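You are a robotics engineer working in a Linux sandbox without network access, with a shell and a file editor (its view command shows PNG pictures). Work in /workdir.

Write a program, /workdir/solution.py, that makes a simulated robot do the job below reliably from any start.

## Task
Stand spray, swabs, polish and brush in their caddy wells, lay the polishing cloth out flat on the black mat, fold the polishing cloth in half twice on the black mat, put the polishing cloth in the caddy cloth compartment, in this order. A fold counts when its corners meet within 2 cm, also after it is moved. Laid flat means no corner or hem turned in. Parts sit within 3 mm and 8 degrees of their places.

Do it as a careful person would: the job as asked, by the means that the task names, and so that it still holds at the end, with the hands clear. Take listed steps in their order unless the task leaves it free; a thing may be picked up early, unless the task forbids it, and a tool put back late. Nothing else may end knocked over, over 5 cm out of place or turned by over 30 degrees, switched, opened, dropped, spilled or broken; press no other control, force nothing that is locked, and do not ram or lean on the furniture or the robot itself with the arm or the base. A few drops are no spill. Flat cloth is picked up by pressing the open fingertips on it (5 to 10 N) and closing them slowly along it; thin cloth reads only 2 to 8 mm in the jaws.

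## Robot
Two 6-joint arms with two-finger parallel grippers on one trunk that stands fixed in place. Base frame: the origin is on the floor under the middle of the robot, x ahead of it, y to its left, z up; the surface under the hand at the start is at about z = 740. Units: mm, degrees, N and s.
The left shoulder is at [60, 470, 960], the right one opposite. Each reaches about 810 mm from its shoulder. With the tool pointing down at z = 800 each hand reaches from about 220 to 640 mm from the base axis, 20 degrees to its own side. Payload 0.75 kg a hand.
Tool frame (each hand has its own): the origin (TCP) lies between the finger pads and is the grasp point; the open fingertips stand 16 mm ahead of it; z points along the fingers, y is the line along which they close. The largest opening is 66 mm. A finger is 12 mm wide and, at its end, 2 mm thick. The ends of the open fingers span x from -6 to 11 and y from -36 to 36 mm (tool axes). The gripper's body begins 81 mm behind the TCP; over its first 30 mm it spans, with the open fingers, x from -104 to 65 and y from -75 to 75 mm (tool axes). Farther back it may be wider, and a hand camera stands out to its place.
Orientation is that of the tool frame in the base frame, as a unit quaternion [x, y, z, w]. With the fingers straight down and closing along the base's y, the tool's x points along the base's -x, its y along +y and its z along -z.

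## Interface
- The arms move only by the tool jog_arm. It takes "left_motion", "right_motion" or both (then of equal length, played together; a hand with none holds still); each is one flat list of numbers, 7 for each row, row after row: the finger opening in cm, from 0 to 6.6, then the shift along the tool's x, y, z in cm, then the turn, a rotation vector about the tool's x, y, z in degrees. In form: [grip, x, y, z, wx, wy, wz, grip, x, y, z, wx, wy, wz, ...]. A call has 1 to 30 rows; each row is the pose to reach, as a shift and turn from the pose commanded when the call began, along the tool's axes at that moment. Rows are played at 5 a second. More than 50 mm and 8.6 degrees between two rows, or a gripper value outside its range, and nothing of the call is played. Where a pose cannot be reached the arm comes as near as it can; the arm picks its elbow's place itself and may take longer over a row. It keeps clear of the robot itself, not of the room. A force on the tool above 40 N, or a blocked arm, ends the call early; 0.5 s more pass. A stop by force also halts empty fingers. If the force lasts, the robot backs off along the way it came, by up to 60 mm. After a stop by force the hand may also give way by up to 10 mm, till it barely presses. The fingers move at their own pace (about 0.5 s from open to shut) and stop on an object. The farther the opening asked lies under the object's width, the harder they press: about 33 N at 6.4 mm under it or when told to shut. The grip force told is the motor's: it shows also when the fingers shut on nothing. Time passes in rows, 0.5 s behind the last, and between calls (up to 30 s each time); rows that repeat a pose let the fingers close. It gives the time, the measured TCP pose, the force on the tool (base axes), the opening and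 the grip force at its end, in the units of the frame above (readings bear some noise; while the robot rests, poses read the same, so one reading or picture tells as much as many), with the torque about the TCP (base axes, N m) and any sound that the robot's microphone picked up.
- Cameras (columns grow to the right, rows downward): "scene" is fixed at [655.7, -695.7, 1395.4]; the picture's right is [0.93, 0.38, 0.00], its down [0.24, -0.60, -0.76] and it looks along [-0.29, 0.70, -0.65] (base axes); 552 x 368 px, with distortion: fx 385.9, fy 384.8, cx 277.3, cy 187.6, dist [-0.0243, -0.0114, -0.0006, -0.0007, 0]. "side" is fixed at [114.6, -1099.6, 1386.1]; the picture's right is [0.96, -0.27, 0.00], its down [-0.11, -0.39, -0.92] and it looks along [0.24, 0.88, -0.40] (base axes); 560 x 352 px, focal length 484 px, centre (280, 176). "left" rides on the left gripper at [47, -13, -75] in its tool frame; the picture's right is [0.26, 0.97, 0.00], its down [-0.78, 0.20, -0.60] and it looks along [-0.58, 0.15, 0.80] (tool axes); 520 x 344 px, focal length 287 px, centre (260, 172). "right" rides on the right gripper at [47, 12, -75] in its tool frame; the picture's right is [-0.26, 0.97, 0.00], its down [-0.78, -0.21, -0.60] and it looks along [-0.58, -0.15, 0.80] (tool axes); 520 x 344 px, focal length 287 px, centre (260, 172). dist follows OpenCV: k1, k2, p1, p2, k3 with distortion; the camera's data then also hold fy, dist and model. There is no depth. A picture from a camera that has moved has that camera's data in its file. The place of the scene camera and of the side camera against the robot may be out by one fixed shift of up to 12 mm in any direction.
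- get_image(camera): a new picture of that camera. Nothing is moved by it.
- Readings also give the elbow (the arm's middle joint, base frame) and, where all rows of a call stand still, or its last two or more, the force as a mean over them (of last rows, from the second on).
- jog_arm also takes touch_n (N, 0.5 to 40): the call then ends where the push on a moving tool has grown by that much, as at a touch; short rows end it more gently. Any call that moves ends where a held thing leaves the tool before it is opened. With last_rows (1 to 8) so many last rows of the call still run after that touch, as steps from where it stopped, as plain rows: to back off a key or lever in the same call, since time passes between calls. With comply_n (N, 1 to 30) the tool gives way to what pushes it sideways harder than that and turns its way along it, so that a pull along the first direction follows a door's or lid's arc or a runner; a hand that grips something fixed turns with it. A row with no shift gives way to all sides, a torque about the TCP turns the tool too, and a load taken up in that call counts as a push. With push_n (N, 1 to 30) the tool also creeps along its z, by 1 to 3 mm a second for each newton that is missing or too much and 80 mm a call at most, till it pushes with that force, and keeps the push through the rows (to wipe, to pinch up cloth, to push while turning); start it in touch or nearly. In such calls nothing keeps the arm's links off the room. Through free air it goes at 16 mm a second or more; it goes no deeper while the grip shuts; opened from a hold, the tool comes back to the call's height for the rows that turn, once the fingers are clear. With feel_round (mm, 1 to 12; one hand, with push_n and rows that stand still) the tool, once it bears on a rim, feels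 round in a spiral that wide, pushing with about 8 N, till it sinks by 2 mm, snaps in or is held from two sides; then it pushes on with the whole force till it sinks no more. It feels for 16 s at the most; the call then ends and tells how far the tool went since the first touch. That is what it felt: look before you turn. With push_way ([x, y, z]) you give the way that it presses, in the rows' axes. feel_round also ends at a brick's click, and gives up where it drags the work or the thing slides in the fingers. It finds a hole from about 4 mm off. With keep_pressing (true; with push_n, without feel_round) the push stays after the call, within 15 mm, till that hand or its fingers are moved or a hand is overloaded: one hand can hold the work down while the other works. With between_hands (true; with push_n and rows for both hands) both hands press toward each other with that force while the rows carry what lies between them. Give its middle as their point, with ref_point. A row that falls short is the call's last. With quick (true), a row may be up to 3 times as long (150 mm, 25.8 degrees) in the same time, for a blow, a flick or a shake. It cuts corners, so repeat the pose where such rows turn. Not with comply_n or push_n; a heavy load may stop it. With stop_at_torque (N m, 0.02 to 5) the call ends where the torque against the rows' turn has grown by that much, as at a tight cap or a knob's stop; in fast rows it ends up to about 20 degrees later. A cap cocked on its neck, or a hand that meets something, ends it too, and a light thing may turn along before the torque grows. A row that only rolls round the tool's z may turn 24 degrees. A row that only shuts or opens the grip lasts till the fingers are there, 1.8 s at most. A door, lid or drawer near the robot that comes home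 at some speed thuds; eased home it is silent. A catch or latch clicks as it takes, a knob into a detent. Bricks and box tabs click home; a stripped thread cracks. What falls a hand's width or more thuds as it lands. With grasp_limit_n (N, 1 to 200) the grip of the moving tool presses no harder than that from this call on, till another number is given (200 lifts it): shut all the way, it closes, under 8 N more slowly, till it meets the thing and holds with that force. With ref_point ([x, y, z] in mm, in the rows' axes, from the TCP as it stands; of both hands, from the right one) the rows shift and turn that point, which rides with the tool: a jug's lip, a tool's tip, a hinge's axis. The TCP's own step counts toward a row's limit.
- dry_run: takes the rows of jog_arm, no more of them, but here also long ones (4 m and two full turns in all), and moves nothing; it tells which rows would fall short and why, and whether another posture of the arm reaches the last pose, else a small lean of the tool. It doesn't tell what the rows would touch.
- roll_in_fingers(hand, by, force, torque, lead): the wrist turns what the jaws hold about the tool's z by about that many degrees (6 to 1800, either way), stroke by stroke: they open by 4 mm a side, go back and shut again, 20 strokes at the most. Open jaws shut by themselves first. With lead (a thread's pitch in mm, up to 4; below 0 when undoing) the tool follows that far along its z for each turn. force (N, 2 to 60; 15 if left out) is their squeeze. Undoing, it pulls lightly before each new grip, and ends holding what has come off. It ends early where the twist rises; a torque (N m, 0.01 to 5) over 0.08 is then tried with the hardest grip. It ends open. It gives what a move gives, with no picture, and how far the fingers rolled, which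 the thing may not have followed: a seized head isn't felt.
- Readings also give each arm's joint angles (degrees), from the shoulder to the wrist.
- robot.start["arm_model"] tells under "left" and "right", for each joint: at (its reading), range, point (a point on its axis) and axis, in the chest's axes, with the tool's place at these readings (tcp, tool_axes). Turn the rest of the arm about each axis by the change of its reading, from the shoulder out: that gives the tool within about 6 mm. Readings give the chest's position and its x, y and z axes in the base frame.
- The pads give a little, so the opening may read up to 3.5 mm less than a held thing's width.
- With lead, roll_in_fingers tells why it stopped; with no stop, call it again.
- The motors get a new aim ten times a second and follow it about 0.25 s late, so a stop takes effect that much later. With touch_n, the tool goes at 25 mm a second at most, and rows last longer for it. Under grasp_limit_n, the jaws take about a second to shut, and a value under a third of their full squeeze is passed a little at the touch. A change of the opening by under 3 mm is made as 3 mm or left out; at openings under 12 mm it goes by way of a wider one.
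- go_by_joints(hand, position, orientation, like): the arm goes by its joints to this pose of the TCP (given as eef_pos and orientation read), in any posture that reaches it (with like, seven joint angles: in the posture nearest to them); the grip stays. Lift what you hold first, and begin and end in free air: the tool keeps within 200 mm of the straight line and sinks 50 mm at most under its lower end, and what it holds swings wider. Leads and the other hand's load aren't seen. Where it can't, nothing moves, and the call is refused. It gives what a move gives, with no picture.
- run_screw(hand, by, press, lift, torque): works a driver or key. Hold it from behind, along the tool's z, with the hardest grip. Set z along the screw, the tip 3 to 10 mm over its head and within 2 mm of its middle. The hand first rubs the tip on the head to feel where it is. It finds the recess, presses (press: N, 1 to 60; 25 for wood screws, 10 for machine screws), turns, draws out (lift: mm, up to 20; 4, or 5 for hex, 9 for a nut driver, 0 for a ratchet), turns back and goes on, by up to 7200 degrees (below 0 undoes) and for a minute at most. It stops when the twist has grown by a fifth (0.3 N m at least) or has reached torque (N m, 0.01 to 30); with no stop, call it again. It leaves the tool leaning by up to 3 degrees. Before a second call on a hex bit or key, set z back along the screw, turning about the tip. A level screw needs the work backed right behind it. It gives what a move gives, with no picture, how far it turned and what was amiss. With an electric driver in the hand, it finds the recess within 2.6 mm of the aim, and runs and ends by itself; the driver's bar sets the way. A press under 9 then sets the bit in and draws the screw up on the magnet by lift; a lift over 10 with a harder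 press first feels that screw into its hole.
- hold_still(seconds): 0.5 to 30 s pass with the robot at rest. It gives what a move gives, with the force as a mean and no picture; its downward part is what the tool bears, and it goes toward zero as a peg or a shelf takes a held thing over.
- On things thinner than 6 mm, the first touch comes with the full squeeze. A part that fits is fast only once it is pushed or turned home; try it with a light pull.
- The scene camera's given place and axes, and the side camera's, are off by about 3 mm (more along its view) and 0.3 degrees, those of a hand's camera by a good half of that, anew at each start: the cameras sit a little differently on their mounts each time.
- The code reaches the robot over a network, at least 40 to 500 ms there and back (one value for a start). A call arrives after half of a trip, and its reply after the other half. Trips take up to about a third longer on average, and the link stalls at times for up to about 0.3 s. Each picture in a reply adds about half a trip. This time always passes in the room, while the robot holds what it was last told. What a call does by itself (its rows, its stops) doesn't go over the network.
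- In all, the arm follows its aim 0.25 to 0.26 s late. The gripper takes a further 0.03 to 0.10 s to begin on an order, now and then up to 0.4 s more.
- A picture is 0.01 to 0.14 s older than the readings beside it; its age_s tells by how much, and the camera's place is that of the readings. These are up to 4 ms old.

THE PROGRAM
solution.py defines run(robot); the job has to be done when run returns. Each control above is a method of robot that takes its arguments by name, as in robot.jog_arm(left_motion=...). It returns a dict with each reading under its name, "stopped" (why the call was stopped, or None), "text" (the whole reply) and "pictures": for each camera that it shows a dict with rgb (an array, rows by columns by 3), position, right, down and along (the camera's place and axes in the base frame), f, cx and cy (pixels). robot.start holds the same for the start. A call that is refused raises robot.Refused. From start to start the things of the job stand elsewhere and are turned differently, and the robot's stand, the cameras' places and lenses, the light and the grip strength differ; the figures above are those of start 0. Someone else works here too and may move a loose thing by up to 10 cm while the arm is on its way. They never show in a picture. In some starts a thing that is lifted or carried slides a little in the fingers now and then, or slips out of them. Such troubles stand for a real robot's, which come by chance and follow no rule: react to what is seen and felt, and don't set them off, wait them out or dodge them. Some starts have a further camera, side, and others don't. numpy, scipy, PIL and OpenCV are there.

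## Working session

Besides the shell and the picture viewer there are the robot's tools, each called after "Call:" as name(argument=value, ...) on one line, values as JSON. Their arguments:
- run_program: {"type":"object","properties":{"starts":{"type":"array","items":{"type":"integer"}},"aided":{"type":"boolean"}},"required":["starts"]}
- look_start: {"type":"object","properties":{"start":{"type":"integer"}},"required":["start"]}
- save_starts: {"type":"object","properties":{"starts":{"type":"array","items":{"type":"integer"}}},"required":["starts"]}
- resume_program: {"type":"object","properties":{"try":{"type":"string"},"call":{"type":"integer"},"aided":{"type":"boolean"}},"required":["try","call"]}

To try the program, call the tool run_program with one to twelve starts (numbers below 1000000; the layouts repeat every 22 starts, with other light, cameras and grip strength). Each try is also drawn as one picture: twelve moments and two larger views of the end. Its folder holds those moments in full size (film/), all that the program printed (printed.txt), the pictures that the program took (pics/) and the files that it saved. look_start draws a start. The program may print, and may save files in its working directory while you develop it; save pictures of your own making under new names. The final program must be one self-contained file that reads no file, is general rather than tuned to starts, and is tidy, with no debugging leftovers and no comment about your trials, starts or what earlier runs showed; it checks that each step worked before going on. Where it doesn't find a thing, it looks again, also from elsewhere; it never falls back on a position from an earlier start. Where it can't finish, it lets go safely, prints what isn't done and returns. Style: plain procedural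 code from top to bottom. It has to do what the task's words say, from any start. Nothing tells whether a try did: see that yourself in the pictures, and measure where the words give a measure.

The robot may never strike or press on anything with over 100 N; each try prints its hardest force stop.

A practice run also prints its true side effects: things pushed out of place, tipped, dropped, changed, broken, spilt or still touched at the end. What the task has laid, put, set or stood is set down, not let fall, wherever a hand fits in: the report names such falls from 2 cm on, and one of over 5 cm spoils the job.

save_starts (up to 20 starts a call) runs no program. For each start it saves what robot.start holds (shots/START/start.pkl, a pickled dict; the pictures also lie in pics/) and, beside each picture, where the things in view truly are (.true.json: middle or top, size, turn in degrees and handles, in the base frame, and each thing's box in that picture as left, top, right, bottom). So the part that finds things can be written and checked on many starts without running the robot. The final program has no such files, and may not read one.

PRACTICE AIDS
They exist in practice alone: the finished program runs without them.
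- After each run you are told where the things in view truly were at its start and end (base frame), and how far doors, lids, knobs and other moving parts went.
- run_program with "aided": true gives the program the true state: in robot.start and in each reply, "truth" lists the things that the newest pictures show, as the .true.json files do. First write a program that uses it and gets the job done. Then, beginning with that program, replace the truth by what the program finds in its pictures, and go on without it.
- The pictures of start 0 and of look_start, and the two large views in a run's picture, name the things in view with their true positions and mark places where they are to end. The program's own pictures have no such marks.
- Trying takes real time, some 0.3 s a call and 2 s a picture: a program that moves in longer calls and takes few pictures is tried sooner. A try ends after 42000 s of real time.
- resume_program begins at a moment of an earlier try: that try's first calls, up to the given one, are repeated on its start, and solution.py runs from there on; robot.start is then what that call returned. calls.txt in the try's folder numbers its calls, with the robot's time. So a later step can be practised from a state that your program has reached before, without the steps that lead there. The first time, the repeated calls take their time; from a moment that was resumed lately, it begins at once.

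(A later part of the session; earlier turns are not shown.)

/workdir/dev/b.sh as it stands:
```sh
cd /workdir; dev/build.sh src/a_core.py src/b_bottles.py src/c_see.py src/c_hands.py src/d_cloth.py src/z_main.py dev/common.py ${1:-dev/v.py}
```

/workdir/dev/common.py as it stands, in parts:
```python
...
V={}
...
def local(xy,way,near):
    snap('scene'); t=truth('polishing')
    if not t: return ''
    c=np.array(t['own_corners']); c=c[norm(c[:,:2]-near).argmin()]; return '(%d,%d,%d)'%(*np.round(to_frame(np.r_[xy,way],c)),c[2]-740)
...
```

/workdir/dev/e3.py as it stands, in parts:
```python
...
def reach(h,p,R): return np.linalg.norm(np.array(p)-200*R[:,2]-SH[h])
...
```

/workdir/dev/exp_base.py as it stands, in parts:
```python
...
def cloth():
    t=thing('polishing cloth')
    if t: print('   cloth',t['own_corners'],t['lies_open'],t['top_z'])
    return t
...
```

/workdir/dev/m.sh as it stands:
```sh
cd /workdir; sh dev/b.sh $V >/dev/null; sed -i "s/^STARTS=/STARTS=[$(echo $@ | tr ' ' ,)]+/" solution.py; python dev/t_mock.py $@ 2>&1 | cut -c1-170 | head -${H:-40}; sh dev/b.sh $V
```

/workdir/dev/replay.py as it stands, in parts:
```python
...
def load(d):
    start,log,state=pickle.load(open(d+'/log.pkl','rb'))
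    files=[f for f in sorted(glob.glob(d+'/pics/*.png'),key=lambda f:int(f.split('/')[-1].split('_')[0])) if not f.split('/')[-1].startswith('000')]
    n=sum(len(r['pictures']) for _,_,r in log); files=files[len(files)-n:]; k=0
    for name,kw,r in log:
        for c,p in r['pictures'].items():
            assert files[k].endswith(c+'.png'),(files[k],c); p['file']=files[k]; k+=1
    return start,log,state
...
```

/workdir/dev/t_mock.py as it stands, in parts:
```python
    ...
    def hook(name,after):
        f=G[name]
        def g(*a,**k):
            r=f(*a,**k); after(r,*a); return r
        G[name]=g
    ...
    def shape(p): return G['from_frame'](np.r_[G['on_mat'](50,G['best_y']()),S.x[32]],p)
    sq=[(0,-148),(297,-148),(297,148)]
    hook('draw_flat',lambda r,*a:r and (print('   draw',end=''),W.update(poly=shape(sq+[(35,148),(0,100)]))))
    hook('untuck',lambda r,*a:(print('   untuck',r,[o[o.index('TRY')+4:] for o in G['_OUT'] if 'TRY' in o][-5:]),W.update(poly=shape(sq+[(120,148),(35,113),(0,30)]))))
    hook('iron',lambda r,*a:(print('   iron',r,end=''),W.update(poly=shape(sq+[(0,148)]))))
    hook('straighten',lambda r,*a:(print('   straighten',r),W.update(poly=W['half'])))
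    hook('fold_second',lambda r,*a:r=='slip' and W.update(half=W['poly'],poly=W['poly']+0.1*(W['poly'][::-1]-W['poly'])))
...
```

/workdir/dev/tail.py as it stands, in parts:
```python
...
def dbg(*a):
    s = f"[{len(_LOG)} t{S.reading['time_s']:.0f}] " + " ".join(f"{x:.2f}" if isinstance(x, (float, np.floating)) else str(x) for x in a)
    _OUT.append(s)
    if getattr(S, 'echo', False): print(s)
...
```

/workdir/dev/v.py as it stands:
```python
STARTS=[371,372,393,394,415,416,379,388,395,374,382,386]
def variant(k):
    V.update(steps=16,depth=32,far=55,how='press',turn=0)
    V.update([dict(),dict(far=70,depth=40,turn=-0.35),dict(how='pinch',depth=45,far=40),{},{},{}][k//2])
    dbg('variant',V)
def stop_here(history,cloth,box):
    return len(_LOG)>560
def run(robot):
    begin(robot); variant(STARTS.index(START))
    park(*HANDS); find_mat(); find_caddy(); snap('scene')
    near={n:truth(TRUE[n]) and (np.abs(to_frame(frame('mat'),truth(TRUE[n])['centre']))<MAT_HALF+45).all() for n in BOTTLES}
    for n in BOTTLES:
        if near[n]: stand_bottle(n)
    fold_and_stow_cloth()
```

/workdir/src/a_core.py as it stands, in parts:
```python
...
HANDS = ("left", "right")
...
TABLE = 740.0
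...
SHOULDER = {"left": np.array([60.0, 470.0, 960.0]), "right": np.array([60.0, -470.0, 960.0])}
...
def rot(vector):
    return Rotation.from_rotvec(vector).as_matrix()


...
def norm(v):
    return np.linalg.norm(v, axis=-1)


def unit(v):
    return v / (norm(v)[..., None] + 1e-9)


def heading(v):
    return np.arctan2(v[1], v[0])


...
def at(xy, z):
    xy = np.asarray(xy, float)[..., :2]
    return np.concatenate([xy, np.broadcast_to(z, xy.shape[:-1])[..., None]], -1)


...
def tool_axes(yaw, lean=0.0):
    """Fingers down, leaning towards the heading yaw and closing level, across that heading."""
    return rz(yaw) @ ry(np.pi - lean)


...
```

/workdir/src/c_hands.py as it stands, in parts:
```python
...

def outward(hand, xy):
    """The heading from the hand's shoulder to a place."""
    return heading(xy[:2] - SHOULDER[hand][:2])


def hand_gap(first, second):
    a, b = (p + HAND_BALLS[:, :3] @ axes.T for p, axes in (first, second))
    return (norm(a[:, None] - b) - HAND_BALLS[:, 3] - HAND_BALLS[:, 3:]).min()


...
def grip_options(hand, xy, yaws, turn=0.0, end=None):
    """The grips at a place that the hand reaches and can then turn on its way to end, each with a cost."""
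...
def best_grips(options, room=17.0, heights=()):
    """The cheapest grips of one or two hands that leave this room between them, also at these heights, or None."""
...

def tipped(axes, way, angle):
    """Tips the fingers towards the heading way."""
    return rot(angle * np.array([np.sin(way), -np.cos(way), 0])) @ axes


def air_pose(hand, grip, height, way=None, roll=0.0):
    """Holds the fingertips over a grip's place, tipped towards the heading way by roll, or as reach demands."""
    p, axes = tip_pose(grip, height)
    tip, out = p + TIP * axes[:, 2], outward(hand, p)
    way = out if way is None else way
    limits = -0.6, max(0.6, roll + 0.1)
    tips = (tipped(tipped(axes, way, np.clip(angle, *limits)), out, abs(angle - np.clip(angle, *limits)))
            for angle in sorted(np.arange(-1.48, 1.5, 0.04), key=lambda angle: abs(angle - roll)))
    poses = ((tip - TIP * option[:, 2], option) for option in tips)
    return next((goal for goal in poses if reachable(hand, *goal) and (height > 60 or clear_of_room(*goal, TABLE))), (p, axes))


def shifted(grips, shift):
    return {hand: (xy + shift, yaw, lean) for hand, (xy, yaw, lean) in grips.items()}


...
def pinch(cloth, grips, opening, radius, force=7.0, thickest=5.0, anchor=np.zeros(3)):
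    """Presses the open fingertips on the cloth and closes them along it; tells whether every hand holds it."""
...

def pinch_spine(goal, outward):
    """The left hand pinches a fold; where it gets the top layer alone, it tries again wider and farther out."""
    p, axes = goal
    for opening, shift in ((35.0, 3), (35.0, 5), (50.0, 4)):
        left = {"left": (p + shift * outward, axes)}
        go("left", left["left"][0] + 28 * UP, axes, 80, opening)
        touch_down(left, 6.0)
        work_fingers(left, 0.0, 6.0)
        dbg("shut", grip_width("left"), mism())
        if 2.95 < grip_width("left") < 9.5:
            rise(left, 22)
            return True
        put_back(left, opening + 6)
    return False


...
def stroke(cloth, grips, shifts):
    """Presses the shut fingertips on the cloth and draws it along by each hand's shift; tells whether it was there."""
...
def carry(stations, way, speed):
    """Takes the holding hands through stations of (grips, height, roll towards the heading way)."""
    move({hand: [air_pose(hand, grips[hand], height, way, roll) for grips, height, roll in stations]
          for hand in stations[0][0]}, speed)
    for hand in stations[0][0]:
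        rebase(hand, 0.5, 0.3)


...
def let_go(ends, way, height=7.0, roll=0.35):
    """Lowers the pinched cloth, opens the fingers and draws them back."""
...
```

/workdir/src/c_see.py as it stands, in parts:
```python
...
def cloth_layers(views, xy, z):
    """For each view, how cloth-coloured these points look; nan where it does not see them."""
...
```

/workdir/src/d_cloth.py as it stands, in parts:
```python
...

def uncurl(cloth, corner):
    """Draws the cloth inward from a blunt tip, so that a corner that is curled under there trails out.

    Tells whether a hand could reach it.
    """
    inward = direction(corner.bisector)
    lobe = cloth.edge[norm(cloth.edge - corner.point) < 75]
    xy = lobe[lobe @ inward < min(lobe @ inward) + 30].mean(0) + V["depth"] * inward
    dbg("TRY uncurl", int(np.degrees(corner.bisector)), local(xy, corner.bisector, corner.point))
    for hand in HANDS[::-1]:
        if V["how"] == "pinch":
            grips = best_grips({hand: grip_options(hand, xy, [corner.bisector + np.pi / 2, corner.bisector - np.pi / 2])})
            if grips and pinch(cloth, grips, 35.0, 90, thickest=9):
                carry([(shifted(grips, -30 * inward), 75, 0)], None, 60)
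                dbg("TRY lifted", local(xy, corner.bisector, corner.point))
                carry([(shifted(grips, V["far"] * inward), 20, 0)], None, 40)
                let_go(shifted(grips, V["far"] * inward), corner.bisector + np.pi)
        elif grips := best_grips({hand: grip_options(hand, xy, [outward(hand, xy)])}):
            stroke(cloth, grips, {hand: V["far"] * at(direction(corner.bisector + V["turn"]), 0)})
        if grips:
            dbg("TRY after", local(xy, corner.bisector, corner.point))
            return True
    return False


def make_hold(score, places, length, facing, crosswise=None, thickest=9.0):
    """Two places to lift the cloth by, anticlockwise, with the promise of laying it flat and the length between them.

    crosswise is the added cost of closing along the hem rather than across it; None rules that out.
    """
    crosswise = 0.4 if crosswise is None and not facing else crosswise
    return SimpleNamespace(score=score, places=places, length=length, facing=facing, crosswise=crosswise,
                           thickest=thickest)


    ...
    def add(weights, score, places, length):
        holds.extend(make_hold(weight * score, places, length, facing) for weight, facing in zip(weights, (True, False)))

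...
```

View /workdir/view/a.png

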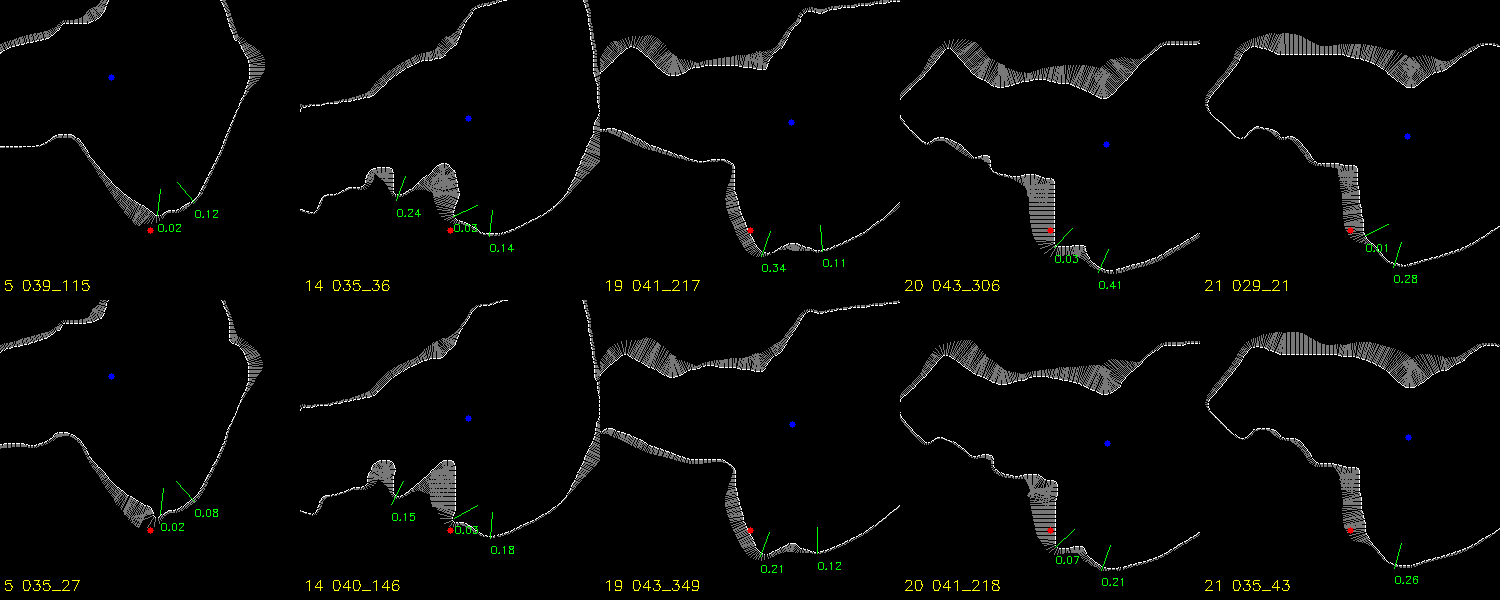

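```bash
cd /workdir; python3 - <<'E'
p='src/d_cloth.py'; s=open(p).read()
def cut(s,a,b,new=''):
    i=s.index(a); j=s.index(b,i); return s[:i]+new+s[j:]
s=cut(s,'def uncurl(','def make_hold(','''def uncurl(cloth):
    """Draws the cloth's nearest lobe away from its raised edge, so that a corner curled under there trails out.

    The edge is raised where some view shows cloth outside it. Tells whether there was such an edge within reach.
    """
    tip = cloth.edge[cloth.edge[:, 0] < cloth.edge[:, 0].min() + 22].mean(0)
    xy = tip + V["depth"] * unit(cloth.middle - tip)
    outside = np.fmax.reduce(cloth_layers(cloth.views, cloth.edge - 6 * cloth.inward, TABLE + 2))
    raised = cloth.edge[(outside > 0.5) & (norm(cloth.edge - tip) < 65)]
    if len(raised) < 12:
        return False
    away = unit(unit(cloth.middle - xy) + V["weight"] * unit(xy - raised.mean(0)))
    xy = xy + V["extra"] * away
    dbg("TRY uncurl", len(raised), int(np.degrees(heading(away))), local(xy, heading(away), tip))
    for hand in HANDS[::-1]:
        if V["how"] == "pinch":
            grips = best_grips({hand: grip_options(hand, xy, [heading(away) + np.pi / 2, heading(away) - np.pi / 2])})
            if grips and pinch(cloth, grips, 35.0, 90, thickest=9):
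                carry([(shifted(grips, -30 * away), 75, 0)], None, 60)
                dbg("TRY lifted", local(xy, heading(away), tip))
                carry([(shifted(grips, V["far"] * away), 20, 0)], None, 40)
                let_go(shifted(grips, V["far"] * away), heading(-away))
        elif grips := best_grips({hand: grip_options(hand, xy, [outward(hand, xy)])}):
            stroke(cloth, grips, {hand: V["far"] * at(away, 0)})
        if grips:
            dbg("TRY after", local(xy, heading(away), tip))
            return True
    return False


''')
s=s.replace('uncurl(cloth, corner)','uncurl(cloth)')
open(p,'w').write(s)
p='src/c_hands.py'; s=open(p).read()
s=s.replace('def pinch_spine(goal, outward):','def pinch_spine(goal, out):').replace('shift * outward, axes','shift * out, axes')
s=cut(s,'def outward(','def hand_gap(')
open(p,'w').write(s)
p='dev/v.py'; s=open(p).read()
s=s.replace("depth=32,far=55,how='press',turn=0","depth=26,far=50,how='press',weight=2,extra=4").replace("dict(far=70,depth=40,turn=-0.35),dict(how='pinch',depth=45,far=40)","dict(far=70,weight=1.2,extra=10),dict(how='pinch',extra=20,far=40)")
open(p,'w').write(s)
p='dev/t_mock.py'; s=open(p).read()
s=cut(s,"    hook('untuck'","    hook('straighten'","    hook('stretch',lambda r,c,p,i,d:(print('   stretch',r,end=''),i==9 and W.update(poly=shape(sq+[(0,148)]))))\n    hook('uncurl',lambda r,*a:print('   uncurl',r))\n").replace("[(35,148),(0,100)]","[(7,141)]")
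open(p,'w').write(s)
E
sed -n 114,121p src/a_core.py; sed -n 174,180p src/b_bottles.py; grep -n "SHOULDER\[" src/a_core.py src/b_bottles.py src/c_see.py | grep heading | cut -c1-150; grep -n 'V\["then"\]' src/d_cloth.py
```

```text
def leaning(hand, point, yaw, lean):
    """Fingers closing across the heading yaw, then leaning away from the shoulder."""
    outward = heading(point - SHOULDER[hand])
    return rot(lean * np.array([np.sin(outward), -np.cos(outward), 0])) @ tool_axes(yaw)


def grasp_axes(name, point):
    """The most upright reachable tool axes that keep the open fingers away from the other bottles."""
    outward = heading(point - SHOULDER["left"])
    best = (-np.inf, None)
    for turn in np.radians(np.arange(-75, 76, 7.5)):
        for lean in np.radians(np.arange(0, 41, 4)):
            axes = tool_axes(outward + turn, lean)
src/a_core.py:118:    outward = heading(point - SHOULDER[hand])
src/a_core.py:350:    yaw = heading(target - SHOULDER[hand]) if yaw is None else yaw
src/a_core.py:565:            calibrate(snap_at(hand, target, distance, heading(target - SHOULDER[hand]) + side * turn))
src/b_bottles.py:176:    outward = heading(point - SHOULDER["left"])
src/c_see.py:55:            across = direction(heading(guess - SHOULDER[hand][:2]) + np.pi / 2)
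433:            V.update(V["then"])
```

```bash
cd /workdir; python3 - <<'E'
import re
p='src/a_core.py'; s=open(p).read()
s=s.replace('''def leaning(hand, point, yaw, lean):
    """Fingers closing across the heading yaw, then leaning away from the shoulder."""
    outward = heading(point - SHOULDER[hand])
    return rot(lean * np.array([np.sin(outward), -np.cos(outward), 0])) @ tool_axes(yaw)
''','''def outward(hand, point):
    """The heading from the hand's shoulder to a point."""
    return heading(point[:2] - SHOULDER[hand][:2])


def tipped(axes, way, angle):
    """Tips the fingers towards the heading way."""
    return rot(angle * np.array([np.sin(way), -np.cos(way), 0])) @ axes


def leaning(hand, point, yaw, lean):
    """Fingers closing across the heading yaw, then leaning away from the shoulder."""
    return tipped(tool_axes(yaw), outward(hand, point), lean)
''').replace('heading(target - SHOULDER[hand])','outward(hand, target)')
open(p,'w').write(s)
p='src/b_bottles.py'; s=open(p).read()
s=s.replace('''    outward = heading(point - SHOULDER["left"])
''','').replace('tool_axes(outward + turn, lean)','tool_axes(outward("left", point) + turn, lean)')
L=s.split('\n')
for i in range(90,100): L[i]=L[i].replace('outward','radial')
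open(p,'w').write('\n'.join(L))
p='src/c_see.py'; s=open(p).read(); open(p,'w').write(s.replace('heading(guess - SHOULDER[hand][:2])','outward(hand, guess)'))
p='src/c_hands.py'; s=open(p).read(); i=s.index('def tipped('); j=s.index('def air_pose('); open(p,'w').write(s[:i]+s[j:])
p='src/d_cloth.py'; s=open(p).read(); open(p,'w').write(s.replace('            V.update(V["then"])\n',''))
E
grep -n "outward" src/b_bottles.py | cut -c1-140
cat > dev/t_c3f.py <<'E'
import pickle,numpy as np
O={}
for f in 'abc': O.update(pickle.load(open(f'view/c3{f}.pkl','rb')))
n=lambda v:np.linalg.norm(v,axis=-1); unit=lambda v:v/n(v); R={}
for name in sorted({k[0] for k in O if k[1]=='-'},key=lambda s:int(s[4:])%22):
    cl,cs,T,_=O[name,'-']; lay=int(name[4:])%22
    tip=cl.edge[cl.edge[:,0]<cl.edge[:,0].min()+22].mean(0); xy=tip+26*unit(cl.middle-tip); raised=cl.edge[(cl.halo>6)&(n(cl.edge-tip)<65)]
    if len(raised)<3: R.setdefault(lay,[]).append('-'); continue
    u=unit(unit(cl.middle-xy)+2*unit(xy-raised.mean(0))); d=T[3,:2]-xy-4*u
    R.setdefault(lay,[]).append('n%d a%d c3(%d,%d)'%(len(raised),np.degrees(np.arctan2(u[1],u[0])),d@u,u[0]*d[1]-u[1]*d[0]))
for k,v in R.items():
    if set(v)!={'-'}: print(k,' | '.join(v[:6]))
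E
python3 dev/t_c3f.py; sh dev/b.sh; python dev/t_mock.py 371 415 374 2>&1 | cut -c1-200 | grep -v laid | head -30
cat > dev/names.py <<'E'
"""undefined / unused top-level names in a file"""
import ast,sys,builtins,re
src=open(sys.argv[1]).read(); t=ast.parse(src); top=set(dir(builtins))
for n in t.body:
    if isinstance(n,(ast.FunctionDef,ast.ClassDef)): top.add(n.name)
    elif isinstance(n,(ast.Import,ast.ImportFrom)): top|={(a.asname or a.name) for a in n.names}
    else: top|={x.id for x in ast.walk(n) if isinstance(x,ast.Name) and isinstance(x.ctx,ast.Store)}
for n in t.body:
    if isinstance(n,ast.FunctionDef):
        loc={x.id for x in ast.walk(n) if isinstance(x,ast.Name) and isinstance(x.ctx,ast.Store)}|{x.arg for x in ast.walk(n) if isinstance(x,ast.arg)}|{x.name for x in ast.walk(n) if isinstance(x,(ast.FunctionDef,ast.ExceptHandler)) and x is not n}
        use={x.id for x in ast.walk(n) if isinstance(x,ast.Name) and isinstance(x.ctx,ast.Load)}
        if use-loc-top: print('undefined',n.name,use-loc-top)
        if loc-use-{'_',None}: print('unused local',n.name,loc-use-{'_',None})
        if (loc&top)-set(dir(builtins)): print('shadows',n.name,(loc&top)-set(dir(builtins)))
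print('unused',[k for k in top-set(dir(builtins)) if len(re.findall(r'\b%s\b'%k,src))<2])
E
python3 dev/names.py solution.py
```

```text
179:            axes = tool_axes(outward("left", point) + turn, lean)
183:                    x, y = np.abs(to_frame(np.r_[point[:2], outward + turn], xy))
5 n46 a-13 c3(-46,-11) | n37 a-9 c3(-47,-8) | n39 a-9 c3(-49,-8)
10 n26 a-86 c3(-16,-36) | n21 a-87 c3(-17,-36)
13 n10 a-90 c3(-20,-39) | n14 a-88 c3(-22,-38)
14 n84 a-74 c3(-21,-29) | n93 a-78 c3(-20,-29)
16 n31 a-84 c3(-22,-35) | n32 a-82 c3(-23,-34)
18 n19 a-80 c3(-29,-35) | n11 a-83 c3(-27,-36)
19 n57 a-46 c3(-43,15) | n58 a-46 c3(-43,16) | n47 a-50 c3(-45,13) | n47 a-50 c3(-44,12) | n58 a-44 c3(-43,16) | n55 a-48 c3(-43,13)
20 n47 a-55 c3(-47,24) | n55 a-55 c3(-47,23) | n52 a-54 c3(-47,23) | n55 a-56 c3(-47,21) | n59 a-53 c3(-47,26) | n53 a-54 c3(-47,24)
21 n33 a-63 c3(-55,17) | n31 a-64 c3(-55,14) | n31 a-64 c3(-54,15)
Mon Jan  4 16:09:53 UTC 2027
== 371
   pull
   stow True  route [ -85.3 -251.9  -70.   -40.    63.    29. ] [ 6.6 34.3  0.2]
   t 377 calls 243 cpu 6
== 415
   pull
   stow True  route [ -85.3 -251.9  -70.   -40.    63.    29. ] [ 6.6 34.3  0.2]
   t 377 calls 243 cpu 5
== 374
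   pull
   stow True  route [ -84.8 -262.1  -70.   -40.    63.    29. ] [ 4.7 34.7  0.4]
   t 378 calls 244 cpu 5
shadows from_frame {'frame'}
shadows to_frame {'frame'}
shadows forward {'lower'}
shadows inverse {'lower'}
shadows finger_free {'outline'}
shadows project {'local'}
shadows strongest_step {'rise'}
unused local find_mat {'attempt'}
shadows grasp_axes {'rise', 'spread'}
shadows see_cloth {'spread'}
shadows fit_box {'local'}
unused local pinch_both_layers {'lean'}
shadows find_holds {'run'}
shadows side_hold {'run'}
unused local draw_flat {'side'}
shadows line_grips {'stretch'}
unused local stop_here {'a'}
unused local stop_here {'cloth', 'history', 'box'}
unused ['restore']
```

```bash
cd /workdir && sed -n 170,195p src/b_bottles.py && wc -l src/*.py && cat dev/v.py
```

```text
    return [(place[0][:2], BOTTLES[other].body[0], place[0][2] + BOTTLES[other].cap[2] * place[1][2])
            for other, place in S.bottles.items() if other != name and place]


def grasp_axes(name, point):
    """The most upright reachable tool axes that keep the open fingers away from the other bottles."""
    best = (-np.inf, None)
    for turn in np.radians(np.arange(-75, 76, 7.5)):
        for lean in np.radians(np.arange(0, 41, 4)):
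            axes = tool_axes(outward("left", point) + turn, lean)
            if all(reachable("left", point + rise * UP, axes) for rise in (0, 50, 110)):
                room = 25.0
                for xy, radius, top in other_bottles(name):
                    x, y = np.abs(to_frame(np.r_[point[:2], outward + turn], xy))
                    spread = BOTTLES[name].body[0] + 16 + 0.45 * max(top + TIP - point[2], 0)
                    room = min(room, norm(np.maximum([x - 18, y - spread], 0)) - radius)
                best = max(best, (room - 4 * abs(turn) - 60 * lean, axes), key=lambda option: option[0])
                break
    return best[1]


def creep(hand, goal, axes, step=4.0, free_above=0.0):
    """Goes straight down in short steps while working off the sideways error.

    Below the height free_above it ends where the hand no longer follows; tells whether it arrived.
    """
  604 src/a_core.py
  367 src/b_bottles.py
  350 src/c_hands.py
  138 src/c_see.py
  442 src/d_cloth.py
   26 src/z_main.py
 1927 total
STARTS=[371,372,393,394,415,416,379,388,395,374,382,386]
def variant(k):
    V.update(steps=16,depth=26,far=50,how='press',weight=2,extra=4)
    V.update([dict(),dict(far=70,weight=1.2,extra=10),dict(how='pinch',extra=20,far=40),{},{},{}][k//2])
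    dbg('variant',V)
def stop_here(history,cloth,box):
    return len(_LOG)>560
def run(robot):
    begin(robot); variant(STARTS.index(START))
    park(*HANDS); find_mat(); find_caddy(); snap('scene')
    near={n:truth(TRUE[n]) and (np.abs(to_frame(frame('mat'),truth(TRUE[n])['centre']))<MAT_HALF+45).all() for n in BOTTLES}
    for n in BOTTLES:
        if near[n]: stand_bottle(n)
    fold_and_stow_cloth()
```

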